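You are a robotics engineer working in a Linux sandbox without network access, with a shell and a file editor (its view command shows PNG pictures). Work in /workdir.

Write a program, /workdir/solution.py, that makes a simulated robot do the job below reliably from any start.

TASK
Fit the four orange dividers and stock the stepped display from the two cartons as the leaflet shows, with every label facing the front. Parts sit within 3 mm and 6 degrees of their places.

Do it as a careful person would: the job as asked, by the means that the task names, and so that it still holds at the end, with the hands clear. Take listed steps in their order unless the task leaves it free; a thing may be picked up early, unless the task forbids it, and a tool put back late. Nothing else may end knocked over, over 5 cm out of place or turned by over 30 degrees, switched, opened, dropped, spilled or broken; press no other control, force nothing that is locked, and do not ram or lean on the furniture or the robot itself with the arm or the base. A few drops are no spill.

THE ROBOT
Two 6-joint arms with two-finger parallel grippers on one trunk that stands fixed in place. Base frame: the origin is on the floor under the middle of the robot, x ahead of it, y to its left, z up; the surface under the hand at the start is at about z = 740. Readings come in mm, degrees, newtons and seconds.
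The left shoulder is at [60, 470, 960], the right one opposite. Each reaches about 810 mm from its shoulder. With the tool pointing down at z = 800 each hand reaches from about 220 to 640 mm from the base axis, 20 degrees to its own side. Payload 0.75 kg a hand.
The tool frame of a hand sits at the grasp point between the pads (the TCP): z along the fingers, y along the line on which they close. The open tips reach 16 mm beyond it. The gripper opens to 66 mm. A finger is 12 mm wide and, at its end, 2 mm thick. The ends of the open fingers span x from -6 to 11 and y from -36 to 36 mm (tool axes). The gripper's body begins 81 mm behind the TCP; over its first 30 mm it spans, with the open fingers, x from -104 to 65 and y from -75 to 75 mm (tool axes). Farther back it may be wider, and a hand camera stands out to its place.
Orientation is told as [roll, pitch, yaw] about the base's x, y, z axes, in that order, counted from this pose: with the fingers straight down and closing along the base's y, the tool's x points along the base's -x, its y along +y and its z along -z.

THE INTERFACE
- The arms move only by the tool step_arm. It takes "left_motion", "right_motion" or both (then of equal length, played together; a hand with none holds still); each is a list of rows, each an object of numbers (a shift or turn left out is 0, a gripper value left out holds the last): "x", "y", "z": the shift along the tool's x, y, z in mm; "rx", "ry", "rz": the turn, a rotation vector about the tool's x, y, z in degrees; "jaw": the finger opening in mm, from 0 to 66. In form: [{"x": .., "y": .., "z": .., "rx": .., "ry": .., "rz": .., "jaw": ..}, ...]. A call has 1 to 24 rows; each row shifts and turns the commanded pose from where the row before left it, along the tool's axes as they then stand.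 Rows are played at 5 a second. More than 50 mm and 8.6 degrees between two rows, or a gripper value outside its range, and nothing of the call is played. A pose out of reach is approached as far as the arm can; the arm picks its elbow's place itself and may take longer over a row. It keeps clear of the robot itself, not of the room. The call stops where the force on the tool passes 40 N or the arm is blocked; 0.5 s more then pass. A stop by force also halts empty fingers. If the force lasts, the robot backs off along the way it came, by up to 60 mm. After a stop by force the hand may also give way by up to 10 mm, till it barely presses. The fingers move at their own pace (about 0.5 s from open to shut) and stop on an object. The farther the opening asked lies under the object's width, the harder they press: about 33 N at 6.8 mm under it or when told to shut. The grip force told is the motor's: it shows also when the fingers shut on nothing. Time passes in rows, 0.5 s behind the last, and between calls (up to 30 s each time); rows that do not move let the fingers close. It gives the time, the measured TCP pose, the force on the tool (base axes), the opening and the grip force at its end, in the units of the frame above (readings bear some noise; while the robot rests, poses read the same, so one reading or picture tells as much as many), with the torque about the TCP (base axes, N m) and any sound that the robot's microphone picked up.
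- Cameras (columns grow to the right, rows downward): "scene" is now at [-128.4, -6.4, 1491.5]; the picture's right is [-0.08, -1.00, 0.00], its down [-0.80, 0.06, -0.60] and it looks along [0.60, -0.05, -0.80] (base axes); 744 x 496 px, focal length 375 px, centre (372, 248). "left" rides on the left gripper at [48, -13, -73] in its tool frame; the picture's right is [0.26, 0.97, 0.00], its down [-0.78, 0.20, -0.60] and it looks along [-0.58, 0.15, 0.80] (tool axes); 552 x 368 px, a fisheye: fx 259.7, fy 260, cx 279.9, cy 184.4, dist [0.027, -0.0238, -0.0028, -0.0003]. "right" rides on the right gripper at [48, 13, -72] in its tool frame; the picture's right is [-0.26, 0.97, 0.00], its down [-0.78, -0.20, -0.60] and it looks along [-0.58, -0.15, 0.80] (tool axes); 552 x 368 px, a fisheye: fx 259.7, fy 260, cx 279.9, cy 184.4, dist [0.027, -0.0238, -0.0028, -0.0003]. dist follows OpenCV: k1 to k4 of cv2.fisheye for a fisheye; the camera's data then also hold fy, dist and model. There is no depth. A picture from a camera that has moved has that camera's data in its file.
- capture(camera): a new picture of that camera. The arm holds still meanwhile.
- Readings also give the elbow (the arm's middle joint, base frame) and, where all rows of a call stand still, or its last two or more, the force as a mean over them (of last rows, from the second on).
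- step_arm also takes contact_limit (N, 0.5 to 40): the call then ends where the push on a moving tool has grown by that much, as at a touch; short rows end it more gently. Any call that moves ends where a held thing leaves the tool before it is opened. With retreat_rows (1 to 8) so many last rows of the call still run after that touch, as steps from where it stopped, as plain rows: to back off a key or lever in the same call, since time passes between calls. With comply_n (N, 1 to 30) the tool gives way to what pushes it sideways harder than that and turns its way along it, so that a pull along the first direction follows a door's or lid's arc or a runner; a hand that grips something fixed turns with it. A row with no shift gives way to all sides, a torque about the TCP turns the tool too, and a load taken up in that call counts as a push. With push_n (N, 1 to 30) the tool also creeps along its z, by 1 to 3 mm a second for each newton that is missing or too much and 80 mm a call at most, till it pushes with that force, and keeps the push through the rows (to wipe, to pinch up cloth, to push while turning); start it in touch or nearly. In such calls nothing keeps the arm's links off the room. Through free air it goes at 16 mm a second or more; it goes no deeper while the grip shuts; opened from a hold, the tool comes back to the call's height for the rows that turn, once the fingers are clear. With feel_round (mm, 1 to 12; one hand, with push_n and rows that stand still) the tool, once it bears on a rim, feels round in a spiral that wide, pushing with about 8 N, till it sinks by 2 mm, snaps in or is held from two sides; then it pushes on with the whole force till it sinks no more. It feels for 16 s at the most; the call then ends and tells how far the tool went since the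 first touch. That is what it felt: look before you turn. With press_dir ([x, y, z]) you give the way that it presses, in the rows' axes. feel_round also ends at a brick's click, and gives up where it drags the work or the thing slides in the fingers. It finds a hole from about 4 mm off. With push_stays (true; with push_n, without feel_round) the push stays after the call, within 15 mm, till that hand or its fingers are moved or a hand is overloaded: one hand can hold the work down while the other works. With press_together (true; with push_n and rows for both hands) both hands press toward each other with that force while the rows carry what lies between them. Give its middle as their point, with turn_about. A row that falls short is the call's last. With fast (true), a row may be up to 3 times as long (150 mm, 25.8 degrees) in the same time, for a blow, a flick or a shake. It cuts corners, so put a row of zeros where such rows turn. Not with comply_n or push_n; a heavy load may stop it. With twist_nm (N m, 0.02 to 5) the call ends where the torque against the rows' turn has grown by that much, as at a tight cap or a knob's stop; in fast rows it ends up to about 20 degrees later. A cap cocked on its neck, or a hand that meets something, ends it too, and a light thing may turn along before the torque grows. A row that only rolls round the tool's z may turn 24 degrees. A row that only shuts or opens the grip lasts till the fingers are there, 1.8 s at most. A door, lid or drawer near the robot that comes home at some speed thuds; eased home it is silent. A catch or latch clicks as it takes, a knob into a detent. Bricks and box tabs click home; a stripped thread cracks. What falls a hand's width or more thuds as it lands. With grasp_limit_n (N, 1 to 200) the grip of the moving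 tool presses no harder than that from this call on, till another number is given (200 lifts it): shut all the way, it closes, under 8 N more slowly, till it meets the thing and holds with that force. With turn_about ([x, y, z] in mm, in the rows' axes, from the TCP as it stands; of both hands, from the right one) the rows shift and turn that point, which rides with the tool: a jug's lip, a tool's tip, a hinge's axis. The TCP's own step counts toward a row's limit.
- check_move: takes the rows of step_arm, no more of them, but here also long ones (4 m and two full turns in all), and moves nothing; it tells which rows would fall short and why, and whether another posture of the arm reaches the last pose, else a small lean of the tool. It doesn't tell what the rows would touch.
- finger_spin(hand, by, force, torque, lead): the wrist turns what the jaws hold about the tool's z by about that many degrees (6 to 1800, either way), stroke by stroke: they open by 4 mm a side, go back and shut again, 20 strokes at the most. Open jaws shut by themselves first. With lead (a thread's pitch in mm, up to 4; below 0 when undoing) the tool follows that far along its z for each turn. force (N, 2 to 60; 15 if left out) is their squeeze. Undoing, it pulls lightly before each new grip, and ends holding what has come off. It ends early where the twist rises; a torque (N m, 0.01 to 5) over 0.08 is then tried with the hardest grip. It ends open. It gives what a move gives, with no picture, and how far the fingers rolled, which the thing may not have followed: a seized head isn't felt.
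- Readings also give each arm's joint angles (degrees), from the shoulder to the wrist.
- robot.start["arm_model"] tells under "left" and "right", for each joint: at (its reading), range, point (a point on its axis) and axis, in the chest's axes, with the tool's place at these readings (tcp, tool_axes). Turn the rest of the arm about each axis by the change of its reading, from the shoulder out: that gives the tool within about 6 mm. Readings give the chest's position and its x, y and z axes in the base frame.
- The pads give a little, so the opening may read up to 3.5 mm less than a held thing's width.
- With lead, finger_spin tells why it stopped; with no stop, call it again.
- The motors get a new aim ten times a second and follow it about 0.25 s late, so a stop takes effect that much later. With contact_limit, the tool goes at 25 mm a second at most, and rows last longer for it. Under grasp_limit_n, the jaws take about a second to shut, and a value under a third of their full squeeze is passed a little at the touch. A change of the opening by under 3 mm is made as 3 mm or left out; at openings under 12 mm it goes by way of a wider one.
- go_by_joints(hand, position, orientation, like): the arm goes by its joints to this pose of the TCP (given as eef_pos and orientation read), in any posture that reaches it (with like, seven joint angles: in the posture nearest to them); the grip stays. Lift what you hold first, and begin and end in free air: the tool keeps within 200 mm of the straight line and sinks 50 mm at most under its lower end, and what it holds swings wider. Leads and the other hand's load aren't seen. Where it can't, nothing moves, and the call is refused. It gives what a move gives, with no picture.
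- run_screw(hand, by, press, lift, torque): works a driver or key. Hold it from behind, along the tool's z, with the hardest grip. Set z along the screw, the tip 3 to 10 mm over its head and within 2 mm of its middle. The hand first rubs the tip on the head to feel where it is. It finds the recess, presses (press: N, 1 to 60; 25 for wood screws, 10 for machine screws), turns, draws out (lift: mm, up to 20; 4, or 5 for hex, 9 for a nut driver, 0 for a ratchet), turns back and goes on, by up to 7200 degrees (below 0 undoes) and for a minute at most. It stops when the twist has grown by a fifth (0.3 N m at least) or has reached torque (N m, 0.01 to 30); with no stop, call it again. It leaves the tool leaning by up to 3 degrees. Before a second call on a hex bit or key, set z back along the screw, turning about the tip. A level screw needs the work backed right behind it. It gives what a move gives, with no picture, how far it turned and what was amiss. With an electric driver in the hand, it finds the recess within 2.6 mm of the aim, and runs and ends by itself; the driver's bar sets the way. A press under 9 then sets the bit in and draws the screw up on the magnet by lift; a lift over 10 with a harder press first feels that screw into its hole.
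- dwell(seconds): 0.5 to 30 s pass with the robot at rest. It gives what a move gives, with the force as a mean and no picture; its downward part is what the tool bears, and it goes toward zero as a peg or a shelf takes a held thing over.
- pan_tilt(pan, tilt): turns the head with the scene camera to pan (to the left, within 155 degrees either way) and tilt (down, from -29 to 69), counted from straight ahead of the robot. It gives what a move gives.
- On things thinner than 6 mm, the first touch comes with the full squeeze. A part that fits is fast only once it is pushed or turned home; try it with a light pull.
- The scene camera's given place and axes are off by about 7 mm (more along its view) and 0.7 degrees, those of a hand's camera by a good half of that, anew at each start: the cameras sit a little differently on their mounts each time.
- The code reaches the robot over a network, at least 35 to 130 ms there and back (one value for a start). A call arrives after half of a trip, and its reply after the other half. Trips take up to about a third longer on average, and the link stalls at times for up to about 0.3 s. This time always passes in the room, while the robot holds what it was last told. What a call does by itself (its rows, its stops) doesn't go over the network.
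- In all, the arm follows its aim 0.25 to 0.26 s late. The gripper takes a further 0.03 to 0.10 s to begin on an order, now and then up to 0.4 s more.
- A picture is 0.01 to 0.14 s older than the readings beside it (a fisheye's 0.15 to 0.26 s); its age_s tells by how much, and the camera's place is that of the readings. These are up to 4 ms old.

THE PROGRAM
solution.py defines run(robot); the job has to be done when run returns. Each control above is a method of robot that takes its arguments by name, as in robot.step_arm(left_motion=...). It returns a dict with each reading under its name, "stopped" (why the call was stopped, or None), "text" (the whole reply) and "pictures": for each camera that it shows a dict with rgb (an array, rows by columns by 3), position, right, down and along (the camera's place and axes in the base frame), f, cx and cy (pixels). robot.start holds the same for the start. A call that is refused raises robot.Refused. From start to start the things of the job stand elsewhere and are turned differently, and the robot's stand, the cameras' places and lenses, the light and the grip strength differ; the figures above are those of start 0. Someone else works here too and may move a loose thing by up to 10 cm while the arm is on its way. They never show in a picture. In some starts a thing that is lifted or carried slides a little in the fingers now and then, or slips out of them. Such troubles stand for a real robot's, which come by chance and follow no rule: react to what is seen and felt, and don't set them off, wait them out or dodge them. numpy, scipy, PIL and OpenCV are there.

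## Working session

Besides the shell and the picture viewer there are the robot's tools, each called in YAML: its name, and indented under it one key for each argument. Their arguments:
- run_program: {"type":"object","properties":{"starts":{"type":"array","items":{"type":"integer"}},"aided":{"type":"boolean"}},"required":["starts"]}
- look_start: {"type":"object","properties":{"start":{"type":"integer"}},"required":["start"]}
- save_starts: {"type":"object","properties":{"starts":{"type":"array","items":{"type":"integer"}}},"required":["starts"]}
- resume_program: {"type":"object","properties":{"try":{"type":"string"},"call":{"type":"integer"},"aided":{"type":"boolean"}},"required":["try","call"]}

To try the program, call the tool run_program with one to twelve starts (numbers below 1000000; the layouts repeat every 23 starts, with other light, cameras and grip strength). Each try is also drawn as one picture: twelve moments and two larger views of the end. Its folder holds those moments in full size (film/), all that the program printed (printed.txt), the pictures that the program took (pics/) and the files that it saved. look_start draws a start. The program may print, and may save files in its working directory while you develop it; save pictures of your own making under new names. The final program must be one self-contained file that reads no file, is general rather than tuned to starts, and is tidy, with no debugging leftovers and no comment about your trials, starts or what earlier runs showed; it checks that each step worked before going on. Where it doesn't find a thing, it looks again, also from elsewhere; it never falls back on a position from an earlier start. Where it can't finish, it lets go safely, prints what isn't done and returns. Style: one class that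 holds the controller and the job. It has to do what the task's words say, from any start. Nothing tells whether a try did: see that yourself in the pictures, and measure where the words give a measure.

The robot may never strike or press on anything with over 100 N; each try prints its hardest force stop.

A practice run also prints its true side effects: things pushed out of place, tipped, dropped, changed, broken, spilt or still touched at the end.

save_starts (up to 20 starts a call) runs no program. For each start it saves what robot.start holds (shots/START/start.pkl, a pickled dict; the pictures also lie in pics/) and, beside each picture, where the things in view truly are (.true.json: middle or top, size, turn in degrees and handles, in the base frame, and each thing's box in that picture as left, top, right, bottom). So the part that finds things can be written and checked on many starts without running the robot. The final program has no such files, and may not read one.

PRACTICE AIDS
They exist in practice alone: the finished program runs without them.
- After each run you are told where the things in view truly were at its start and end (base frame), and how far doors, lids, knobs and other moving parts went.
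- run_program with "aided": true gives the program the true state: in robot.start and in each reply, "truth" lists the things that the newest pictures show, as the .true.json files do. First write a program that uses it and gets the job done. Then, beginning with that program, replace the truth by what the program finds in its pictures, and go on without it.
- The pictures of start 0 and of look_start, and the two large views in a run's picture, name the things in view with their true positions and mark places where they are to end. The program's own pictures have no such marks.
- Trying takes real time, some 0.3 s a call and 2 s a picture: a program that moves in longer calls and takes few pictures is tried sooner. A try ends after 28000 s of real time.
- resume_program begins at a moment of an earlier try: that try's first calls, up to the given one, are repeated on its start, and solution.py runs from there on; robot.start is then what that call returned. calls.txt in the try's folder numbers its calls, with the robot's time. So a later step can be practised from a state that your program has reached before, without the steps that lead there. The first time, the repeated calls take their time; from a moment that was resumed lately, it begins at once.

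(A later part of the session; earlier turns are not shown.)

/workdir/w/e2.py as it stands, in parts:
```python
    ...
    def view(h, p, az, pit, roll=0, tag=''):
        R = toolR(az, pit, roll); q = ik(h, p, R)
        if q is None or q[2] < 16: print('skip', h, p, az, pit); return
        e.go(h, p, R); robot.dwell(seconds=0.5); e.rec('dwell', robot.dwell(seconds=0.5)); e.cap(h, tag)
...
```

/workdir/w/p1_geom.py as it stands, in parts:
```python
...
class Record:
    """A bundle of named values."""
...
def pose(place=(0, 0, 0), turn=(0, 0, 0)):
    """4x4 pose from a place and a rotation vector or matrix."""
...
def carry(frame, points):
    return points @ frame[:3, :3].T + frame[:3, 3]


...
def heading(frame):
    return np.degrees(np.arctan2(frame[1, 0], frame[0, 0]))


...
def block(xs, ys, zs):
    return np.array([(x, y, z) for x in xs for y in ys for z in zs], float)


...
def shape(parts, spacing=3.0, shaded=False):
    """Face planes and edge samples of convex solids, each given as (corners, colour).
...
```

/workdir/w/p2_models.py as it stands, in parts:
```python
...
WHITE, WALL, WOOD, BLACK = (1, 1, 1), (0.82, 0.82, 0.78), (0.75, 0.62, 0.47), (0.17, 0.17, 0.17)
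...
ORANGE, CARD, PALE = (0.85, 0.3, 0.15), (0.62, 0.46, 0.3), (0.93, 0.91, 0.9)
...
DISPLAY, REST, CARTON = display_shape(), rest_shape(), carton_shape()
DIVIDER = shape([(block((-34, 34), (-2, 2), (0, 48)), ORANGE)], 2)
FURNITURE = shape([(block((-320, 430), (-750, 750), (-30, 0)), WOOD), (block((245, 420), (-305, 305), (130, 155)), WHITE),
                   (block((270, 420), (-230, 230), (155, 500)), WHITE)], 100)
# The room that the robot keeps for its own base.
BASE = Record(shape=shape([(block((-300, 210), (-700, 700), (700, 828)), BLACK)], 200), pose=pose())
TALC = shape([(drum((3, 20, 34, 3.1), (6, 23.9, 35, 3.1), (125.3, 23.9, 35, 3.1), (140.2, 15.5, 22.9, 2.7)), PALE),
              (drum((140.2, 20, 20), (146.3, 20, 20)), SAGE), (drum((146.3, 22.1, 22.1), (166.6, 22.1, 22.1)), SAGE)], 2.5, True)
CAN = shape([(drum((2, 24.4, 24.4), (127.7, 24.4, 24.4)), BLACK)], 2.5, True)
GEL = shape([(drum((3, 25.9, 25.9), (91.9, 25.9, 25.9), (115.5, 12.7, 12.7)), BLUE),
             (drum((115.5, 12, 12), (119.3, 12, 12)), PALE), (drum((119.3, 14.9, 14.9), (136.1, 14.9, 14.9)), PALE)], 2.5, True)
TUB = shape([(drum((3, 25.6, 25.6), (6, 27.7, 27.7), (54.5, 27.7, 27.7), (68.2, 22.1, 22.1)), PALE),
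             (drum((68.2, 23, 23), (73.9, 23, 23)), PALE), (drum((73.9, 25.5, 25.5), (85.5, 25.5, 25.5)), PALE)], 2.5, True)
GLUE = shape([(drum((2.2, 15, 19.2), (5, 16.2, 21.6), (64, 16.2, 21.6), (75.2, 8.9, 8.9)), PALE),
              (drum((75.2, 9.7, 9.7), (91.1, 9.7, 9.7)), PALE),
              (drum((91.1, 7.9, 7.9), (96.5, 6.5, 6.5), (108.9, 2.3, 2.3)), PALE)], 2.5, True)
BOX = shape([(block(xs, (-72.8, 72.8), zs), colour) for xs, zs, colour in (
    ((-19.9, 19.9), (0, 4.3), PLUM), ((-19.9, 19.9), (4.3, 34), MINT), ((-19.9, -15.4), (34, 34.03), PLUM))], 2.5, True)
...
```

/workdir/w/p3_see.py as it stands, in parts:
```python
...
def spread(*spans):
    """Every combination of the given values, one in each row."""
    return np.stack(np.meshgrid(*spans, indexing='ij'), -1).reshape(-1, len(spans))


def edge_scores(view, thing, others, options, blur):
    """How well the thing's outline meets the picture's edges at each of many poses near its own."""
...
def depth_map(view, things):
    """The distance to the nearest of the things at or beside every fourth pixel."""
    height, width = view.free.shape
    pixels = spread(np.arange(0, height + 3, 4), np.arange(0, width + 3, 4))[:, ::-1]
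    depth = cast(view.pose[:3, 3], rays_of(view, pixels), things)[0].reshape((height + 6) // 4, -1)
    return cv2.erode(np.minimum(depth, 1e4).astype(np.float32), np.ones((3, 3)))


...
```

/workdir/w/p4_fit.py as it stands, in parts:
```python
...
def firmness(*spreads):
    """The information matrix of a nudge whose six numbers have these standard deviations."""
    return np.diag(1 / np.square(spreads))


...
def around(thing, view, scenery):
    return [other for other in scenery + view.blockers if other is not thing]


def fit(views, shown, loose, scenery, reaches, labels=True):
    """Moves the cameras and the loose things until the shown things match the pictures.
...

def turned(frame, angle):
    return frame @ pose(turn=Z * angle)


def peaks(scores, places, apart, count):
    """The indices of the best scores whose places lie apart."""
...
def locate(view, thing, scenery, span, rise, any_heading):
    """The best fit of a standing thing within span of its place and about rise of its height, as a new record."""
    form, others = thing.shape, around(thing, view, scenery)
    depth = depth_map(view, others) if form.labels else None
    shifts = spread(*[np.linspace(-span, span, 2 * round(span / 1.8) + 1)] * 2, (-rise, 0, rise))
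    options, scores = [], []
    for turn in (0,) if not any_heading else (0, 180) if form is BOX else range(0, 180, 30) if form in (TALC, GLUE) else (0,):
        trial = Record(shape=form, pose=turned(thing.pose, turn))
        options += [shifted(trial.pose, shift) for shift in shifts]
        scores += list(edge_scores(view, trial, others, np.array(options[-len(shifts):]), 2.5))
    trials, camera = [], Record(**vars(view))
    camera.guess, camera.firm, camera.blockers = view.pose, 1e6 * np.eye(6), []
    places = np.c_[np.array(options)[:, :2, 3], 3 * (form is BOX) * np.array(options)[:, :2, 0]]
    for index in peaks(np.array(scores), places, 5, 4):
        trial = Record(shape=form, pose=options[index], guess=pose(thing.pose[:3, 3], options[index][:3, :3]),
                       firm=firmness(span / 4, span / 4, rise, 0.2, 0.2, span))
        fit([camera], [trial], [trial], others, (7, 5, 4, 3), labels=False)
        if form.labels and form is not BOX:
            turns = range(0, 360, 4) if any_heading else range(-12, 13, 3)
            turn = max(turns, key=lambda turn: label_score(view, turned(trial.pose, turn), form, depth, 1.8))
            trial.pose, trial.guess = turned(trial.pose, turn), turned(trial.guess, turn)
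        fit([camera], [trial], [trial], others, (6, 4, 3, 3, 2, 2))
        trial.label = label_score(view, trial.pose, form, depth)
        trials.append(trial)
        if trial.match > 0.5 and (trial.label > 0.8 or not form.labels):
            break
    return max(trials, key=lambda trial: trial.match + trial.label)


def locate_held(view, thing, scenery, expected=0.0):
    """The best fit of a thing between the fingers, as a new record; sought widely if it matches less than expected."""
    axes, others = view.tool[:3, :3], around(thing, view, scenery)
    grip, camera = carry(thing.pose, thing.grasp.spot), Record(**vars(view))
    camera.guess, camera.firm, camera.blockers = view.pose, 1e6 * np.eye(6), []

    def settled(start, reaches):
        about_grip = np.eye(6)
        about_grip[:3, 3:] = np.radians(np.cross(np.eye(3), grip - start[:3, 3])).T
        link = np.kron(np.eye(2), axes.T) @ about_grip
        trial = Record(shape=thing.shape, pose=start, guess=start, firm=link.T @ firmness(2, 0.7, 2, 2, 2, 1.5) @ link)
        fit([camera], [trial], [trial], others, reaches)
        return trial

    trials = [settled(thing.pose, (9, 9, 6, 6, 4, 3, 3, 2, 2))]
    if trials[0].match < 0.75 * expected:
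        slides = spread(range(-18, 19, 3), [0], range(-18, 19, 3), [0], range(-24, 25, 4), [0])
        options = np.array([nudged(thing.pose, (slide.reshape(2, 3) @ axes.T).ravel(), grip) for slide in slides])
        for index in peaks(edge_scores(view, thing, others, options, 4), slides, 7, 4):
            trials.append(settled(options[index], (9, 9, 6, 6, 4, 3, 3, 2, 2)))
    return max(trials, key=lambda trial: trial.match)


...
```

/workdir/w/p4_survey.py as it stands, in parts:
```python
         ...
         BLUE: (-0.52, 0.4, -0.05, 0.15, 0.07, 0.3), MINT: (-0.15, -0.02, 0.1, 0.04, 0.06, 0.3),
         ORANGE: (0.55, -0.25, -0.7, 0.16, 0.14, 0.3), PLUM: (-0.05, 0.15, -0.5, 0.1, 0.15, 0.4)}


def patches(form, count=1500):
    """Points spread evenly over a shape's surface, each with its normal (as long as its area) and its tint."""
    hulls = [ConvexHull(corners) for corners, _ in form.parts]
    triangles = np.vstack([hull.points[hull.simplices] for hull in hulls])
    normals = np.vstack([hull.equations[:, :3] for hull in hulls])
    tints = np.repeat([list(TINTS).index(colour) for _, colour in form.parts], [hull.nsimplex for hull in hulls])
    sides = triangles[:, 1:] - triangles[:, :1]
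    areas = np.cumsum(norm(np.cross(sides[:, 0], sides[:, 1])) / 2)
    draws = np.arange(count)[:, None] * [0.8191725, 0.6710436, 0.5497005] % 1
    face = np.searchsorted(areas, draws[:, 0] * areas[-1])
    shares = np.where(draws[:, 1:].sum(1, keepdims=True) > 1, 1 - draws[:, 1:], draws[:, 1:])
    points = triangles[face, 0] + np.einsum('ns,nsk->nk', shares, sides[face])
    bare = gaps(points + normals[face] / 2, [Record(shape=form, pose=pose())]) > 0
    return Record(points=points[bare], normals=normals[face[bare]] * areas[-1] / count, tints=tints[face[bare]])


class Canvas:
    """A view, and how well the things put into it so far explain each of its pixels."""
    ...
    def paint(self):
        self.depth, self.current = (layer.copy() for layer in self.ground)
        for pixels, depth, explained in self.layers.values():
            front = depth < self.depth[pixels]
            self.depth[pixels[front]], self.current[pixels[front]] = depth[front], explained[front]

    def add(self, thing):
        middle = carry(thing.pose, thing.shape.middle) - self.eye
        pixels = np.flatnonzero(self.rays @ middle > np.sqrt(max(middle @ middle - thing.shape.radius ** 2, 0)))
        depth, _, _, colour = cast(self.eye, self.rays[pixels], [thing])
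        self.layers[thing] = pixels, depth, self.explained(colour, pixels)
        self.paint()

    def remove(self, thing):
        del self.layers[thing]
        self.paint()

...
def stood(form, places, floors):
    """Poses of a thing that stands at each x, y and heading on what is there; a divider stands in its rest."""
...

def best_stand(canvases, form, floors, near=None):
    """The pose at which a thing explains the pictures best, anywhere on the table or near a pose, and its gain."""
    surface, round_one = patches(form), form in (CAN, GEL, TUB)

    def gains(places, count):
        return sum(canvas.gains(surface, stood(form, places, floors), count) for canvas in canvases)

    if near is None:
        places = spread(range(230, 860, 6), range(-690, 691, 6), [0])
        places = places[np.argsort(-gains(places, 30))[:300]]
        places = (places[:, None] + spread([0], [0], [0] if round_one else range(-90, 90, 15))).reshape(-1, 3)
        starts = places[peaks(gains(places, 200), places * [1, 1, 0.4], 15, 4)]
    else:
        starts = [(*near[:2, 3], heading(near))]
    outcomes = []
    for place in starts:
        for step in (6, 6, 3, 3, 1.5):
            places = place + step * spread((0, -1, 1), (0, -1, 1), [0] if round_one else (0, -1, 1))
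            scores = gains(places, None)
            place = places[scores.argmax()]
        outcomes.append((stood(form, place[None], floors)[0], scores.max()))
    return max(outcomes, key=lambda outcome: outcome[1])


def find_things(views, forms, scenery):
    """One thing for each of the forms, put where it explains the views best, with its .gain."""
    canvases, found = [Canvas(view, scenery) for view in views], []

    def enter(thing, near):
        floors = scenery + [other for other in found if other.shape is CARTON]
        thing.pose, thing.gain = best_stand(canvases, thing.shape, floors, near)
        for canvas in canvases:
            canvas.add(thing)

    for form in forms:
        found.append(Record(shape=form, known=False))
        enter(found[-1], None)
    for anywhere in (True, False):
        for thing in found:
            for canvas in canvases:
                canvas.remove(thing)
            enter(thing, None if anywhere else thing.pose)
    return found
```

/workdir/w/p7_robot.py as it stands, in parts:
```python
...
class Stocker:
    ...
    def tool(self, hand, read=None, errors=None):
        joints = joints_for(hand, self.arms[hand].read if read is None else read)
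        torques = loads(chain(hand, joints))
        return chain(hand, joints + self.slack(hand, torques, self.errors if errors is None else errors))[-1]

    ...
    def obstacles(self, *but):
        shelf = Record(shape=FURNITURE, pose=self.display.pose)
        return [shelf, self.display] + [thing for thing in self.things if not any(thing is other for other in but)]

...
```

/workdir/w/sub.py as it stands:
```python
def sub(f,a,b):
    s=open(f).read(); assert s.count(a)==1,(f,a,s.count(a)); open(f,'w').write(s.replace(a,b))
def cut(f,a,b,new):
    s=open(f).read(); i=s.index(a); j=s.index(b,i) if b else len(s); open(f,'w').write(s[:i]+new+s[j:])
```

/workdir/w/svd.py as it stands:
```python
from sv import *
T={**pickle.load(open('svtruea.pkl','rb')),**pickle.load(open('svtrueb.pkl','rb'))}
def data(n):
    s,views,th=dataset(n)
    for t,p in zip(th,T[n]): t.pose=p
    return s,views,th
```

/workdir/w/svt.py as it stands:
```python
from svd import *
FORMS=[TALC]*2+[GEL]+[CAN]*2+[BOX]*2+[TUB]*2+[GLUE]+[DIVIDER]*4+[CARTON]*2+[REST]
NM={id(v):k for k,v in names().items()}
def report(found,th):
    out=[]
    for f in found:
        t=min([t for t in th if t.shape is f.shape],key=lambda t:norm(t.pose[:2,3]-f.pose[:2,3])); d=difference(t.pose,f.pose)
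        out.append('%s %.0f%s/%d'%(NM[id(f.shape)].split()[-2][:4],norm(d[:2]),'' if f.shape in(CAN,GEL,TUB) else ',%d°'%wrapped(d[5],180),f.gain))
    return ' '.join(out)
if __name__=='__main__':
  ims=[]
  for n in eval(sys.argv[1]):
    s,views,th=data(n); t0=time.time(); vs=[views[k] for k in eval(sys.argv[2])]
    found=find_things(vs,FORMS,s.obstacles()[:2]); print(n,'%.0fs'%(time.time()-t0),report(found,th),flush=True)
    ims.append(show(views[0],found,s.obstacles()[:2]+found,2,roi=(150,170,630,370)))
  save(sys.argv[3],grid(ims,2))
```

```bash
cd /workdir/w; export OMP_NUM_THREADS=1 OPENBLAS_NUM_THREADS=1; python3 - <<'E'
from sub import *
sub('p2_models.py',"block((-320, 430), (-750, 750), (-30, 0)), WOOD","block((-320, 450), (-690, 690), (-30, 0)), WOOD")
sub('p4_survey.py',"ORANGE: (0.55, -0.25, -0.7, 0.16, 0.14, 0.3)","ORANGE: (0.6, -0.27, -0.7, 0.12, 0.12, 0.3)")
sub('p4_survey.py',"places = spread(range(230, 860, 6), range(-690, 691, 6), [0])","places = spread(range(230, 860, 6), floors[0].pose[1, 3] + np.arange(-660, 661, 6), [0])")
sub('p4_survey.py',"floors = scenery + [other for other in found if other.shape is CARTON]","floors = [other for other in scenery + found if other.shape in (DISPLAY, CARTON)]")
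sub('p4_survey.py',"""        found.append(Record(shape=form, known=False))
        enter(found[-1], None)
""","""        thing = Record(shape=form, known=False)
        enter(thing, None)
        found.append(thing)
""")
sub('svt.py',"FORMS=[TALC]*2+[GEL]+[CAN]*2+[BOX]*2+[TUB]*2+[GLUE]+[DIVIDER]*4+[CARTON]*2+[REST]","FORMS=[CARTON]*2+[TALC]*2+[GEL]+[CAN]*2+[BOX]*2+[TUB]*2+[GLUE]+[REST]+[DIVIDER]*4")
E
python3 svt.py "STARTS[:5]" "[0]" a.png > o.txt 2>&1 & python3 svt.py "STARTS[5:]" "[0]" b.png; wait; cat o.txt
```

```text
9 8s shal 5,1°/15789 shal 12,0°/14259 talc 3,12°/6526 talc 1,-39°/4928 gel 6/3764 spra 9/3011 spra 9/2941 toot 3,0°/5859 toot 6,2°/5373 swab 5/3541 swab 6/3394 glue 3,-83°/1231 divi 3,0°/6962 shel 13,-1°/291 shel 2,4°/250 shel 1,7°/193 shel 1,-1°/187
12 8s shal 11,4°/14692 shal 10,1°/13749 talc 5,7°/8107 talc 4,-62°/6948 gel 2/3997 spra 8/3384 spra 11/3185 toot 1,-1°/6478 toot 2,3°/6306 swab 4/3867 swab 1/3732 glue 3,51°/1656 divi 3,0°/6708 shel 1,0°/502 shel 2,-1°/394 shel 3,-1°/316 shel 4,-3°/226
16 8s shal 7,1°/16569 shal 11,-4°/11749 talc 1,19°/7376 talc 2,-41°/5620 gel 5/3781 spra 8/2875 spra 8/2868 toot 2,2°/5872 toot 6,4°/4636 swab 4/3475 swab 4/3425 glue 9,80°/1164 divi 11,0°/4898 shel 2,4°/855 shel 3,5°/769 shel 3,7°/646 shel 3,5°/465
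19 9s shal 11,0°/16494 shal 7,2°/13458 talc 4,24°/7775 talc 7,5°/6128 gel 5/3699 spra 8/2865 spra 7/2730 toot 5,0°/6440 toot 6,1°/5912 swab 2/2937 swab 3/3488 glue 15,11°/1219 divi 2,0°/7511 shel 2,1°/370 shel 2,2°/259 shel 2,-3°/200 shel 2,2°/153
22 9s shal 7,-2°/15582 shal 15,-4°/15041 talc 3,28°/6762 talc 4,-26°/5314 gel 5/3624 spra 7/2867 spra 9/2703 toot 2,0°/5668 toot 3,2°/5526 swab 6/3552 swab 5/3467 glue 4,-71°/1087 divi 3,-1°/6542 shel 1,-1°/420 shel 1,-3°/226 shel 1,-3°/198 shel 1,6°/181
1 9s shal 11,-1°/16701 shal 11,-1°/14613 talc 0,27°/7723 talc 5,2°/5873 gel 3/4276 spra 13/3435 spra 21/3155 toot 2,2°/6116 toot 3,1°/5445 swab 6/3794 swab 4/3791 glue 3,0°/1751 divi 2,1°/7076 shel 7,2°/353 shel 2,2°/226 shel 4,5°/186 shel 1,-2°/163
2 9s shal 12,-2°/15743 shal 5,-1°/11867 talc 7,9°/7651 talc 6,-75°/6683 gel 8/3238 spra 14/2762 spra 11/2146 toot 6,1°/6360 toot 5,2°/5489 swab 6/2626 swab 8/3252 glue 9,81°/958 divi 9,0°/5842 shel 5,1°/781 shel 2,4°/790 shel 1,4°/611 shel 1,4°/490
3 9s shal 5,0°/16986 shal 378,-54°/10673 talc 5,6°/7535 talc 7,78°/6883 gel 5/3992 spra 10/3606 spra 10/3191 toot 3,0°/6109 toot 3,0°/5490 swab 4/3583 swab 7/3443 glue 4,19°/1635 divi 499,-44°/4422 shel 27,60°/1034 shel 2,3°/1018 shel 7,15°/827 shel 12,36°/908
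4 9s shal 9,0°/16102 shal 5,2°/13937 talc 4,9°/7103 talc 5,-71°/5728 gel 3/4107 spra 9/3752 spra 11/3510 toot 35,34°/3769 toot 31,-36°/3056 swab 4/3747 swab 3/3665 glue 4,1°/1649 divi 10,0°/6263 shel 1,4°/486 shel 3,4°/334 shel 1,-3°/249 shel 2,10°/240
7 10s shal 10,2°/15236 shal 8,0°/13237 talc 4,11°/7513 talc 1,-56°/5765 gel 4/3801 spra 10/2916 spra 9/2888 toot 5,0°/6163 toot 6,5°/5845 swab 4/3467 swab 4/3459 glue 2,73°/1233 divi 10,0°/6875 shel 1,2°/498 shel 3,4°/387 shel 10,-5°/217 shel 4,4°/174
```

```bash
cd /workdir/w; export OMP_NUM_THREADS=1 OPENBLAS_NUM_THREADS=1; python3 - <<'E'
from sub import *
sub('p4_fit.py','''def turned(frame, angle):''','''def steady(view):
    """A copy of the view whose camera a fit leaves where it is."""
    return Record(**{**vars(view), 'guess': view.pose, 'firm': 1e6 * np.eye(6)})


def turned(frame, angle):''')
sub('p4_fit.py','''    form, others = thing.shape, around(thing, view, scenery)
    depth = depth_map(view, others) if form.labels else None
''','''    form, others = thing.shape, around(thing, view, scenery)
    depth, camera = depth_map(view, others) if form.labels else None, steady(view)
    scenery = [other for other in scenery if other is not thing]
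''')
sub('p4_fit.py','''    trials, camera = [], Record(**vars(view))
    camera.guess, camera.firm, camera.blockers = view.pose, 1e6 * np.eye(6), []
''','''    trials = []
''')
sub('p4_fit.py','''firm=firmness(span / 4, span / 4, rise, 0.2, 0.2, span))
        fit([camera], [trial], [trial], others, (7''','''firm=firmness(span / 4, span / 4, rise, 3 if form is DIVIDER else 0.2, 0.2, span))
        fit([camera], [trial], [trial], scenery, (7''')
sub('p4_fit.py','''        fit([camera], [trial], [trial], others, (6, 4''','''        fit([camera], [trial], [trial], scenery, (6, 4''')
sub('p4_fit.py','''    axes, others = view.tool[:3, :3], around(thing, view, scenery)
    grip, camera = carry(thing.pose, thing.grasp.spot), Record(**vars(view))
    camera.guess, camera.firm, camera.blockers = view.pose, 1e6 * np.eye(6), []
''','''    axes, grip = view.tool[:3, :3], carry(thing.pose, thing.grasp.spot)
    scenery = [other for other in scenery if other is not thing]
''')
sub('p4_fit.py','fit([camera], [trial], [trial], others, reaches)','fit([steady(view)], [trial], [trial], scenery, reaches)')
sub('p4_fit.py','edge_scores(view, thing, others, options, 4), slides','edge_scores(view, thing, scenery + view.blockers, options, 4), slides')
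sub('p2_models.py','ORANGE)], 2)','ORANGE)], 2, True)')
cut('p4_survey.py','def best_stand',None,'''def best_stand(canvases, form, scenery, near=None):
    """The thing that explains the pictures best by its colours and its edges, anywhere on the table or near a pose."""
    surface, round_one = patches(form), form in (CAN, GEL, TUB)
    floors = [other for other in scenery if other.shape in (DISPLAY, CARTON)]

    def gains(options, count=None):
        return sum(canvas.gains(surface, options, count) for canvas in canvases)

    if near is None:
        places = spread(range(230, 860, 6), floors[0].pose[1, 3] + np.arange(-660, 661, 6), [0])
        places = places[np.argsort(-gains(stood(form, places, floors), 30))[:500]]
        places = (places[:, None] + spread([0], [0], [0] if round_one else range(-90, 90, 15))).reshape(-1, 3)
        starts = places[peaks(gains(stood(form, places, floors), 200), places * [1, 1, 0.6], min(20, surface.size / 4), 6)]
    else:
        starts = [(*near[:2, 3], heading(near) + turn) for turn in (range(0, 180, 30) if form is TALC else [0])]
    trials = []
    for place in starts:
        for step in (6, 3, 1.5):
            places = place + step * spread((0, -1, 1), (0, -1, 1), [0] if round_one else (0, -1, 1))
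            place = places[gains(stood(form, places, floors)).argmax()]
        start = stood(form, place[None], floors)[0]
        trial = Record(shape=form, pose=start, guess=start, firm=firmness(6, 6, 0.01, 0.01, 0.01, 0.01 if round_one else 8))
        fit([steady(canvas.view) for canvas in canvases], [trial], [trial], scenery, (3, 2, 2), labels=False)
        trial.gain, trial.known = gains(trial.pose[None])[0], False
        trials.append(trial)
    return max(trials, key=lambda trial: trial.gain * (0.1 + trial.match))


def find_things(views, forms, scenery):
    """One thing for each of the forms: put in one by one, then sought again among all the others."""
    canvases, found = [Canvas(view, scenery) for view in views], [None] * len(forms)
    for anywhere in (True, True, False):
        for index, form in enumerate(forms):
            old, found[index] = found[index], None
            for canvas in canvases:
                canvas.remove(old)
            found[index] = best_stand(canvases, form, scenery + [*filter(None, found)], None if anywhere else old.pose)
            for canvas in canvases:
                canvas.add(found[index])
    return found
''')
sub('p4_survey.py','del self.layers[thing]','self.layers.pop(thing, None)')
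sub('p4_survey.py','min(20, surface.size / 4), 6)','20, 6)')
sub('svt.py',"'%s %.0f%s/%d'%","'%s %.0f%s/%d/%.1f'%")
sub('svt.py',"f.gain))","f.gain,f.match))")
E
python3 svt.py "STARTS[:5]" "[0]" a.png > o.txt 2>&1 & python3 svt.py "STARTS[5:]" "[0]" b.png; wait; cat o.txt
```

```text
9 16s shal 7,0°/15183/0.3 shal 8,0°/12991/0.3 talc 6,-16°/6432/0.6 talc 9,-32°/4702/0.5 gel 6/3757/0.6 spra 7/2997/0.6 spra 8/2900/0.4 toot 2,0°/5922/0.4 toot 5,4°/5120/0.3 swab 6/3399/0.6 swab 6/3104/0.5 glue 15,0°/1124/0.4 divi 1,0°/6966/0.5 shel 2,0°/272/0.4 shel 2,2°/234/0.2 shel 1,0°/187/0.3 shel 8,4°/187/0.3
12 16s shal 10,2°/13244/0.3 shal 8,1°/14214/0.3 talc 7,4°/8035/0.6 talc 4,-1°/7163/0.4 gel 4/3987/0.5 spra 6/3348/0.5 spra 6/3150/0.5 toot 5,1°/6508/0.6 toot 2,4°/6004/0.3 swab 1/3730/0.5 swab 4/3867/0.5 glue 2,-9°/1566/0.6 divi 2,0°/6784/0.6 shel 1,0°/506/0.5 shel 1,0°/390/0.4 shel 2,0°/298/0.5 shel 2,-1°/214/0.2
16 15s shal 5,-1°/16147/0.2 shal 8,-2°/11160/0.3 talc 2,14°/7283/0.5 talc 3,-34°/5632/0.4 gel 4/3757/0.4 spra 6/2832/0.6 spra 6/2909/0.5 toot 3,0°/5850/0.5 toot 4,1°/4614/0.3 swab 4/3676/0.5 swab 2/3425/0.5 glue 1,-48°/1088/0.3 divi 11,0°/4890/0.4 shel 2,3°/840/0.4 shel 3,2°/624/0.3 shel 2,1°/734/0.4 shel 3,3°/451/0.2
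19 17s shal 11,0°/16237/0.4 shal 7,0°/12336/0.3 talc 6,8°/7555/0.5 talc 7,0°/6052/0.4 gel 6/3684/0.6 spra 7/2711/0.6 spra 8/2891/0.5 toot 4,0°/6378/0.5 toot 4,0°/5768/0.1 swab 5/3475/0.6 swab 4/3420/0.4 glue 6,-4°/1061/0.4 divi 2,-1°/7529/0.6 shel 1,0°/360/0.4 shel 2,0°/247/0.3 shel 2,-2°/200/0.3 shel 5,0°/142/0.1
22 16s shal 5,0°/15234/0.4 shal 8,0°/14317/0.4 talc 7,12°/6734/0.5 talc 6,-21°/5181/0.5 gel 5/3603/0.6 spra 7/2678/0.6 spra 7/2847/0.5 toot 4,0°/5685/0.5 toot 4,0°/5256/0.4 swab 5/3459/0.6 swab 5/3479/0.4 glue 4,-3°/1028/0.4 divi 1,0°/6499/0.6 shel 1,0°/403/0.3 shel 1,0°/218/0.3 shel 8,-1°/180/0.3 shel 1,4°/153/0.2
1 16s shal 5,0°/16314/0.4 shal 8,0°/14241/0.4 talc 2,2°/7685/0.5 talc 4,2°/5863/0.4 gel 5/4285/0.4 spra 5/3200/0.4 spra 8/3059/0.5 toot 5,0°/5248/0.6 toot 5,0°/5988/0.6 swab 6/3802/0.5 swab 6/3763/0.4 glue 4,2°/1707/0.4 divi 1,0°/6874/0.6 shel 6,2°/339/0.3 shel 1,2°/227/0.3 shel 4,3°/181/0.3 shel 9,-1°/139/0.2
2 16s shal 5,0°/11705/0.6 shal 12,0°/15519/0.3 talc 10,-22°/7434/0.6 talc 8,-74°/6576/0.4 gel 10/3240/0.5 spra 9/2181/0.6 spra 11/2816/0.5 toot 7,0°/6200/0.6 toot 7,0°/5383/0.4 swab 9/3263/0.5 swab 9/2350/0.5 glue 27,15°/905/0.2 divi 18,0°/5481/0.4 shel 2,3°/803/0.4 shel 0,0°/761/0.4 shel 1,2°/589/0.3 shel 1,3°/480/0.2
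3 15s shal 9,1°/16296/0.1 shal 374,-65°/10297/0.0 talc 3,1°/7503/0.6 talc 5,1°/7142/0.4 gel 5/4024/0.4 spra 9/3590/0.4 spra 11/3142/0.4 toot 4,0°/6016/0.7 toot 4,0°/5407/0.6 swab 7/3433/0.6 swab 5/3608/0.5 glue 6,7°/1620/0.5 divi 13,0°/3704/0.4 shel 3,4°/989/0.2 shel 1,6°/1089/0.1 shel 3,3°/791/0.2 shel 3,6°/924/0.1
4 15s shal 7,1°/13598/0.3 shal 8,0°/16114/0.2 talc 3,7°/7057/0.6 talc 5,-66°/5682/0.6 gel 4/4098/0.4 spra 6/3767/0.4 spra 9/3478/0.4 toot 2,0°/5673/0.6 toot 1,1°/5016/0.4 swab 4/3732/0.5 swab 4/3663/0.5 glue 4,12°/1644/0.5 divi 9,0°/6101/0.4 shel 2,2°/473/0.2 shel 4,2°/331/0.2 shel 9,-1°/215/0.3 shel 1,5°/234/0.2
7 15s shal 9,0°/15355/0.2 shal 43,-89°/8269/0.4 talc 3,-24°/7328/0.7 talc 2,-51°/5579/0.6 gel 4/3791/0.5 spra 7/2876/0.5 spra 7/2868/0.4 toot 2,0°/5998/0.4 toot 6,5°/5542/0.2 swab 4/3449/0.5 swab 4/3434/0.4 glue 3,-11°/1112/0.4 divi 1,0°/6842/0.5 shel 1,1°/422/0.4 shel 2,3°/328/0.2 shel 3,-3°/163/0.2 shel 1,2°/141/0.1
```

View /workdir/w/a.png

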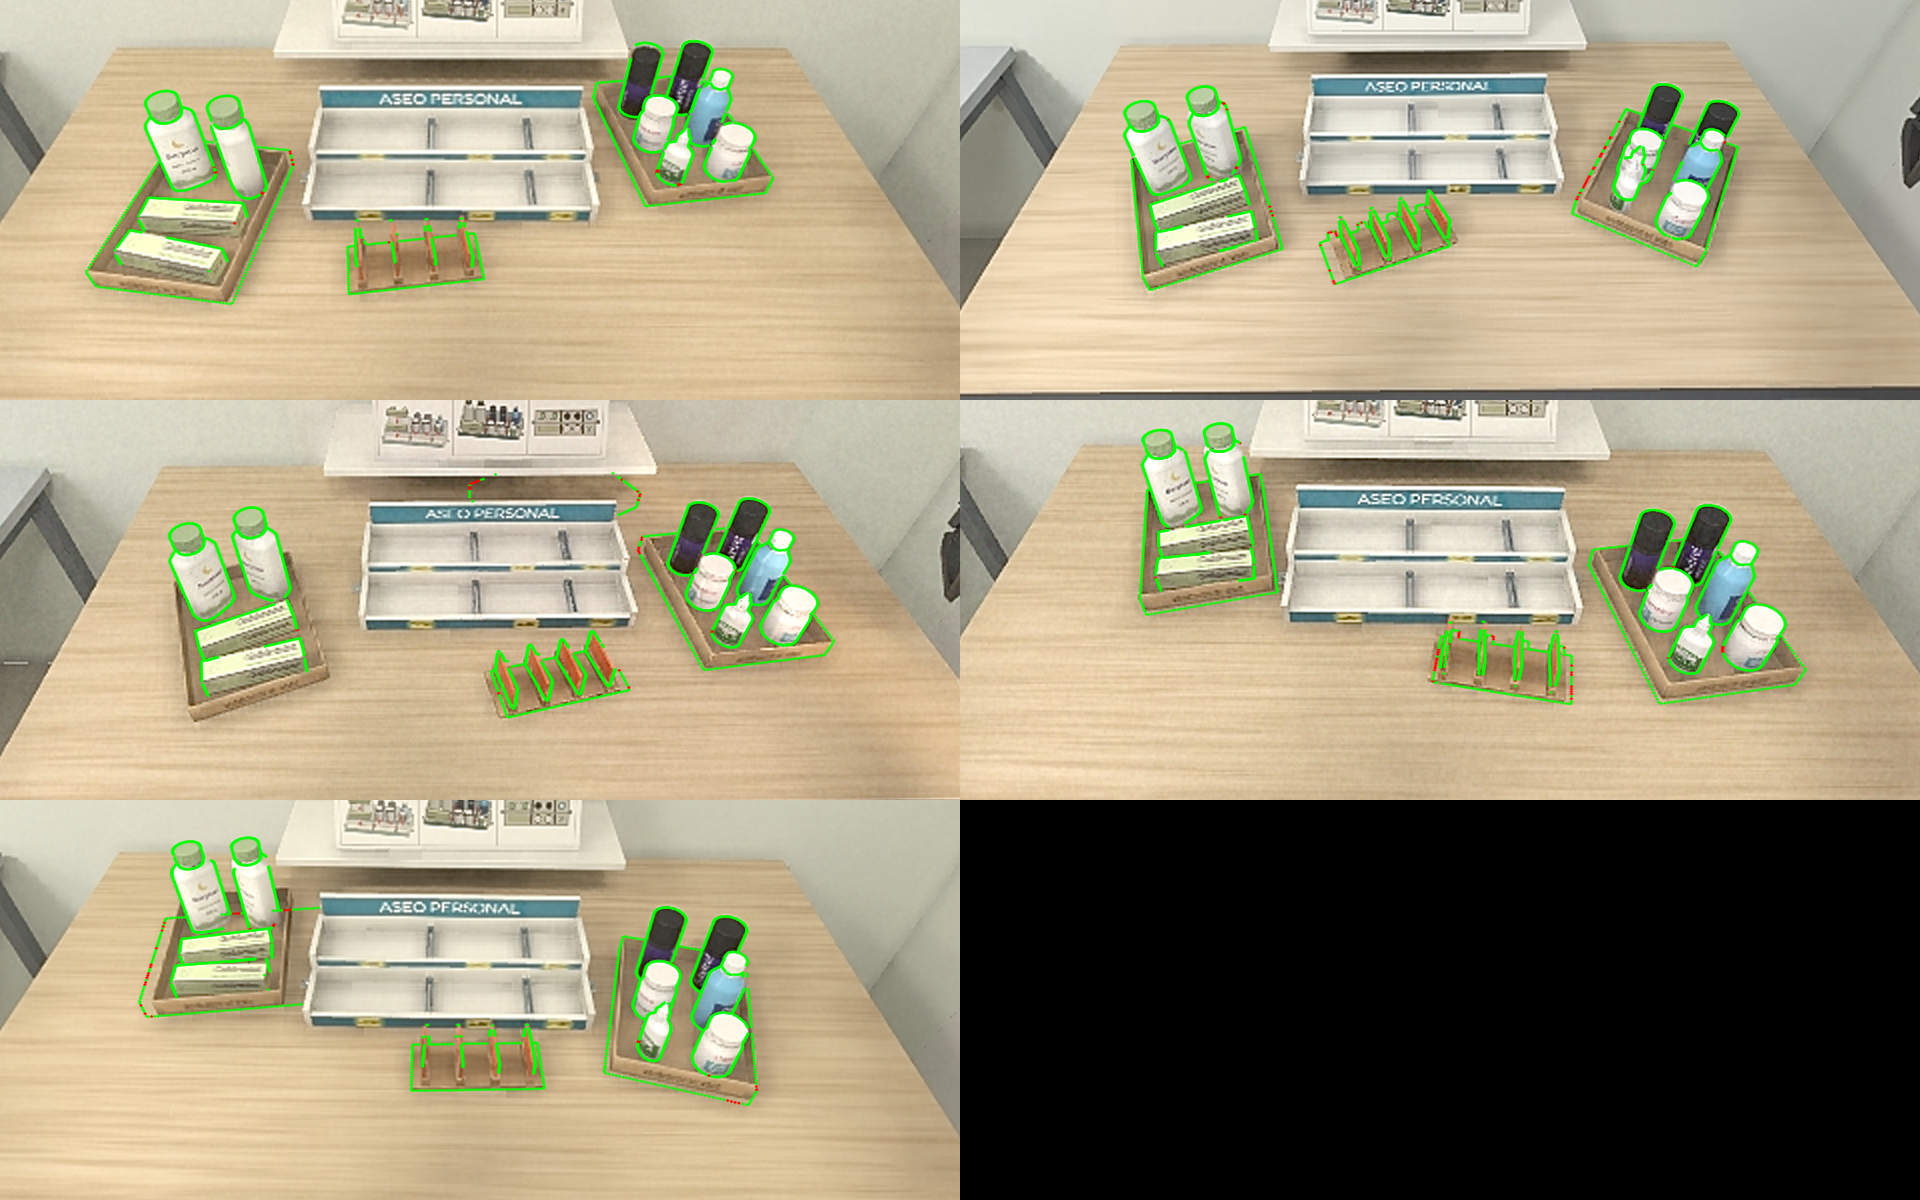

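```bash
cd /workdir/w; export OMP_NUM_THREADS=1 OPENBLAS_NUM_THREADS=1; python3 - <<'E'
from sub import *
cut('p2_models.py','FURNITURE = ','# The room that','''# The table, the leaflet's shelf, the leaflet, and the shelf's shadow.
FURNITURE = shape([(block((-320, 450), (-690, 690), (-30, 0)), WOOD), (block((245, 420), (-305, 305), (130, 155)), WHITE),
                   (block((270, 420), (-230, 230), (155, 500)), WHITE), (block((190, 450), (-340, 340), (-1, 0.1)), CARD)], 100)
''')
sub('p4_survey.py',"places = spread(range(230, 860, 6), floors[0].pose[1, 3] + np.arange(-660, 661, 6), [0])","""pitch = max(6, form.radius / 10)
        places = spread(np.arange(230, 860, pitch), floors[0].pose[1, 3] + np.arange(-660, 660, pitch), [0])""")
sub('p4_survey.py',"trial.gain * (0.1 + trial.match)","trial.gain * (0.4 + trial.match)")
E
(python3 svt.py "STARTS" "[0]" a.png > o.txt 2>&1) & timeout 550 python3 svt.py "STARTS[:6]" "[0,2,3,4,6,7,8]" b.png | sed 's,/[0-9]*/0\.[0-9],,g'; wait; sed 's,/[0-9]*/0\.[0-9],,g' o.txt
```

```text
1 116s shal 4,3° shal 8,3° talc 2,8° talc 2,-2° gel 1 spra 0 spra 2 toot 1,0° toot 2,0° swab 2 swab 2 glue 2,-11° divi 12,0° shel 1,1° shel 3,-2° shel 1,0° shel 2,1°
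2 110s shal 5,0° shal 4,1° talc 2,-11° talc 1,0° gel 2 spra 1 spra 1 toot 2,0° toot 1,0° swab 2 swab 1 glue 2,-33° divi 10,0° shel 1,0° shel 2,2° shel 1,2° shel 2,0°
3 108s shal 12,6° shal 6,0° talc 1,1° talc 2,6° gel 0 spra 1 spra 1 toot 5,0° toot 4,0° swab 2 swab 2 glue 1,5° divi 4,0° shel 1,0° shel 1,0° shel 0,0° shel 1,0°
4 106s shal 6,0° shal 44,-89° talc 2,0° talc 2,1° gel 1 spra 2 spra 1 toot 0,0° toot 0,0° swab 1 swab 4 glue 2,0° divi 2,0° shel 1,0° shel 1,0° shel 1,0° shel 1,0°
1 15s shal 10,0° shal 6,-5° talc 3,6° talc 6,0° gel 4 spra 11 spra 7 toot 3,0° toot 3,0° swab 6 swab 6 glue 4,2° divi 1,0° shel 7,1° shel 2,2° shel 4,3° shel 11,-2°
2 13s shal 6,-2° shal 6,0° talc 7,0° talc 10,2° gel 10 spra 11 spra 9 toot 7,0° toot 4,3° swab 9 swab 9 glue 5,-52° divi 8,0° shel 1,0° shel 4,1° shel 1,4° shel 1,3°
3 13s shal 9,0° shal 5,1° talc 7,-19° talc 5,0° gel 6 spra 8 spra 7 toot 6,0° toot 6,0° swab 7 swab 4 glue 6,7° divi 8,0° shel 0,3° shel 3,1° shel 3,3° shel 3,2°
4 15s shal 7,0° shal 4,1° talc 3,6° talc 5,-67° gel 5 spra 7 spra 9 toot 2,0° toot 1,3° swab 4 swab 4 glue 4,12° divi 1,0° shel 0,0° shel 1,1° shel 12,-1° shel 1,2°
7 14s shal 6,0° shal 7,1° talc 3,4° talc 6,2° gel 4 spra 7 spra 6 toot 2,0° toot 4,4° swab 4 swab 4 glue 3,-11° divi 9,0° shel 1,2° shel 1,3° shel 4,-4° shel 4,2°
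9 14s shal 6,0° shal 8,4° talc 4,-4° talc 2,-30° gel 6 spra 8 spra 8 toot 1,1° toot 5,0° swab 6 swab 6 glue 15,0° divi 1,0° shel 2,0° shel 2,2° shel 1,0° shel 8,4°
12 14s shal 8,1° shal 5,1° talc 7,6° talc 4,0° gel 3 spra 6 spra 7 toot 5,1° toot 1,3° swab 4 swab 1 glue 2,-9° divi 2,0° shel 1,0° shel 1,0° shel 2,0° shel 2,-1°
16 16s shal 5,0° shal 52,-89° talc 3,-19° talc 3,-35° gel 4 spra 7 spra 6 toot 2,0° toot 3,0° swab 4 swab 2 glue 1,-28° divi 12,0° shel 2,4° shel 5,3° shel 2,1° shel 3,2°
19 14s shal 10,0° shal 10,-2° talc 4,-4° talc 7,2° gel 6 spra 7 spra 8 toot 4,0° toot 4,0° swab 5 swab 3 glue 23,-84° divi 6,-1° shel 1,1° shel 1,0° shel 5,-2° shel 3,3°
22 13s shal 11,0° shal 15,-3° talc 7,18° talc 6,-23° gel 5 spra 8 spra 9 toot 2,0° toot 3,0° swab 5 swab 5 glue 4,-1° divi 1,0° shel 1,0° shel 1,0° shel 8,-1° shel 1,4°
```

```bash
cd /workdir/w; export OMP_NUM_THREADS=1 OPENBLAS_NUM_THREADS=1; python3 - <<'E'
from sub import *
cut('p4_survey.py','def best_stand',None,'''def best_stand(canvases, form, scenery, near=None):
    """The thing that explains the pictures best by its colours and its edges, anywhere on the table or near a pose."""
    surface, round_one, pitch = patches(form), form in (CAN, GEL, TUB), max(6, form.radius / 10)
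    floors = [other for other in scenery if other.shape in (DISPLAY, CARTON)]

    def gains(options):
        return sum(canvas.gains(surface, options, 900000 // len(options)) for canvas in canvases)

    if near is None:
        places = spread(np.arange(230, 860, pitch), floors[0].pose[1, 3] + np.arange(-660, 660, pitch), [0])
        places = places[np.argsort(-gains(stood(form, places, floors)))[:300]]
        places = (places[:, None] + spread([0], [0], [0] if round_one else range(-90, 90, 15))).reshape(-1, 3)
        starts = places[peaks(gains(stood(form, places, floors)), places * [1, 1, pitch / 12], 3 * pitch, 5)]
    else:
        starts = [(*near[:2, 3], heading(near) + turn) for turn in (range(0, 180, 45) if form in (TALC, GLUE) else [0])]
    trials = []
    for place in starts:
        for step in (8, 5, 3, 1.5):
            places = place + step * spread((0, -1, 1), (0, -1, 1), [0] if round_one else (0, -1, 1))
            place = places[gains(stood(form, places, floors)).argmax()]
        start = stood(form, place[None], floors)[0]
        trial = Record(shape=form, pose=start, guess=start, firm=firmness(3, 3, 0.01, 0.01, 0.01, 0.01 if round_one else 5))
        fit([steady(canvas.view) for canvas in canvases], [trial], [trial], scenery, (3, 2), labels=False)
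        trial.gain, trial.known = gains(trial.pose[None])[0], False
        trials.append(trial)
    return max(trials, key=lambda trial: trial.gain * (0.5 + trial.match))


def find_things(views, forms, scenery):
    """One thing for each of the forms: sought twice in the first view, then fitted to all of them.

    A thing that explains little is sought anew in all the views.
    """
    canvases, found = [Canvas(view, scenery) for view in views], [None] * len(forms)
    for used, anywhere in ((canvases[:1], True), (canvases[:1], True), (canvases, False)):
        for index, form in enumerate(forms):
            old, found[index] = found[index], None
            others = scenery + [*filter(None, found)]
            for canvas in canvases:
                canvas.remove(old)
            found[index] = best_stand(used, form, others, None if anywhere else old.pose)
            if len(used) > 1 and found[index].gain < 0.1 * form.radius ** 2 * len(used):
                found[index] = best_stand(used, form, others)
            for canvas in canvases:
                canvas.add(found[index])
    return found
''')
sub('p4_survey.py',"def patches(form, count=1500):","def patches(form, count=1200):")
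sub('p4_survey.py',"""        self.layers.pop(thing, None)
        self.paint()""","""        if self.layers.pop(thing, None):
            self.paint()""")
sub('svt.py',"'%s %.0f%s/%d/%.1f'%","'%s %.0f%s/%.2f'%")
sub('svt.py',"f.gain,f.match))","f.gain/f.shape.radius**2/7))")
E
(python3 svt.py "STARTS[5:]" "[0,2,3,4,6,7,8]" a.png > o.txt 2>&1) & timeout 550 python3 svt.py "STARTS[:5]" "[0,2,3,4,6,7,8]" b.png; wait; cat o.txt
```

```text
1 24s shal 4,0°/0.23 shal 8,-1°/0.22 talc 3,6°/0.43 talc 3,0°/0.27 gel 2/0.30 spra 1/0.30 spra 3/0.29 toot 0,0°/0.45 toot 3,0°/0.39 swab 2/0.65 swab 2/0.81 glue 3,13°/0.23 divi 1,0°/0.18 shel 1,1°/0.18 shel 1,0°/0.17 shel 1,0°/0.17 shel 2,0°/0.20
2 24s shal 6,-1°/0.28 shal 9,1°/0.22 talc 1,-17°/0.39 talc 1,0°/0.32 gel 1/0.34 spra 4/0.32 spra 1/0.31 toot 2,0°/0.40 toot 2,0°/0.42 swab 1/0.58 swab 2/0.66 glue 12,-12°/0.18 divi 19,0°/0.18 shel 1,1°/0.22 shel 1,0°/0.20 shel 1,2°/0.20 shel 3,1°/0.18
3 22s shal 44,-89°/0.25 shal 10,1°/0.24 talc 0,-22°/0.37 talc 2,7°/0.21 gel 1/0.39 spra 1/0.39 spra 5/0.34 toot 1,1°/0.40 toot 5,0°/0.44 swab 1/0.61 swab 1/0.71 glue 2,14°/0.22 divi 2,0°/0.17 shel 2,0°/0.15 shel 1,0°/0.24 shel 1,0°/0.13 shel 0,0°/0.14
4 23s shal 2,-4°/0.25 shal 46,88°/0.19 talc 2,0°/0.35 talc 3,5°/0.26 gel 1/0.37 spra 2/0.35 spra 0/0.40 toot 1,0°/0.40 toot 0,0°/0.43 swab 4/0.46 swab 1/0.74 glue 3,-1°/0.23 divi 3,0°/0.20 shel 1,0°/0.17 shel 2,0°/0.11 shel 1,0°/0.11 shel 1,0°/0.09
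7 22s shal 5,0°/0.22 shal 6,3°/0.21 talc 2,3°/0.36 talc 2,6°/0.32 gel 2/0.35 spra 3/0.38 spra 1/0.28 toot 1,0°/0.45 toot 1,0°/0.46 swab 2/0.48 swab 2/0.70 glue 3,-8°/0.22 divi 2,0°/0.18 shel 1,0°/0.14 shel 1,0°/0.10 shel 1,0°/0.21 shel 2,2°/0.11
9 24s shal 2,1°/0.24 shal 10,1°/0.20 talc 0,6°/0.28 talc 5,5°/0.26 gel 4/0.34 spra 4/0.37 spra 1/0.28 toot 2,0°/0.40 toot 1,0°/0.41 swab 4/0.64 swab 6/0.62 glue 2,-27°/0.22 divi 2,0°/0.17 shel 3,0°/0.13 shel 1,2°/0.09 shel 2,-1°/0.13 shel 1,-1°/0.11
12 23s shal 1,1°/0.22 shal 8,3°/0.25 talc 3,-9°/0.32 talc 4,4°/0.33 gel 1/0.36 spra 4/0.41 spra 1/0.30 toot 2,0°/0.43 toot 1,1°/0.39 swab 1/0.75 swab 1/0.63 glue 4,-4°/0.28 divi 3,0°/0.19 shel 1,0°/0.15 shel 2,0°/0.14 shel 2,0°/0.18 shel 3,0°/0.15
16 22s shal 3,0°/0.24 shal 52,-89°/0.22 talc 7,18°/0.31 talc 3,4°/0.26 gel 2/0.27 spra 2/0.28 spra 3/0.33 toot 1,0°/0.48 toot 1,0°/0.42 swab 3/0.42 swab 1/0.67 glue 2,-14°/0.20 divi 15,-1°/0.16 shel 1,0°/0.22 shel 2,0°/0.23 shel 3,0°/0.26 shel 4,-2°/0.22
19 25s shal 8,0°/0.25 shal 2,2°/0.21 talc 3,0°/0.40 talc 6,9°/0.27 gel 6/0.35 spra 5/0.38 spra 7/0.29 toot 2,0°/0.45 toot 2,0°/0.43 swab 5/0.65 swab 6/0.73 glue 5,-10°/0.18 divi 3,-1°/0.17 shel 3,0°/0.22 shel 3,0°/0.12 shel 1,-3°/0.20 shel 2,0°/0.09
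22 23s shal 3,4°/0.23 shal 4,4°/0.21 talc 1,1°/0.35 talc 2,5°/0.25 gel 1/0.34 spra 3/0.37 spra 1/0.28 toot 0,0°/0.43 toot 0,0°/0.45 swab 2/0.73 swab 0/0.46 glue 9,-19°/0.18 divi 2,0°/0.17 shel 1,0°/0.21 shel 1,0°/0.15 shel 1,0°/0.13 shel 1,1°/0.10
```

```bash
cd /workdir/w; export OMP_NUM_THREADS=1 OPENBLAS_NUM_THREADS=1; cat > t.py <<'E'
from svt import *
for n in (3,4,16):
    s,views,th=data(n); C=[Canvas(views[k],s.obstacles()[:2]) for k in (0,2,3,4,6,7,8)]
    for c in C:
        for t in th:
            if t.shape is not CARTON: c.add(t)
    for t in th:
        if t.shape is CARTON:
            O=np.array([t.pose]+[turned(t.pose@pose((x,0,0)),90) for x in(-45,0)]); print(n,[c.gains(patches(CARTON),O,9999).astype(int).tolist() for c in C])
    b=best_stand(C[:1],CARTON,s.obstacles()[:2]+[t for t in th if t.shape is not CARTON]); print(report([b],th),b.gain,b.match); [c.add(b) for c in C]
    b=best_stand(C[:1],CARTON,s.obstacles()[:2]+[t for t in th if t.shape is not CARTON]); print(report([b],th),b.gain,b.match)
E
python3 t.py
```

```text
3 [[11042, -576, -1044], [11649, 4537, 4495], [13775, 6161, 5398], [8547, 803, 1938], [1800, -820, -1313], [0, 0, 0], [0, 0, 0]]
3 [[14767, 9148, 10039], [0, 0, 0], [0, 0, 0], [0, 0, 0], [14564, 11039, 8467], [14448, 5511, 9242], [13233, 8087, 10164]]
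shal 16,9°/0.08 16178.99838444733 0.12913389139981538
shal 5,1°/0.06 11990.725891638762 0.24562393132059276
4 [[13795, 2785, 2159], [-5, 0, 0], [0, 0, 0], [0, 0, 0], [12400, 5635, 5298], [13402, 2296, 4773], [7838, 420, 799]]
4 [[11537, 5242, 38], [4933, 2471, -422], [11109, 8477, 5726], [11837, 6783, 6983], [3306, 2028, 594], [0, 0, 0], [0, 0, 0]]
shal 8,0°/0.08 16522.35675836298 0.14975701125981192
shal 6,1°/0.06 12007.87134473255 0.20467178405581424
16 [[15531, 6581, 5239], [4533, 1565, 2965], [0, 0, 0], [0, 0, 0], [10184, 6858, 6130], [9305, -708, -1213], [7446, 362, 2390]]
16 [[9320, 2526, -413], [9030, 5466, 1152], [11972, 15575, 10205], [11582, 5736, 6202], [-55, -12, 25], [0, 0, 0], [0, 0, 0]]
shal 5,0°/0.08 16967.347060955566 0.2440481239681331
shal 7,4°/0.05 10604.641145756761 0.17518496494112235
```

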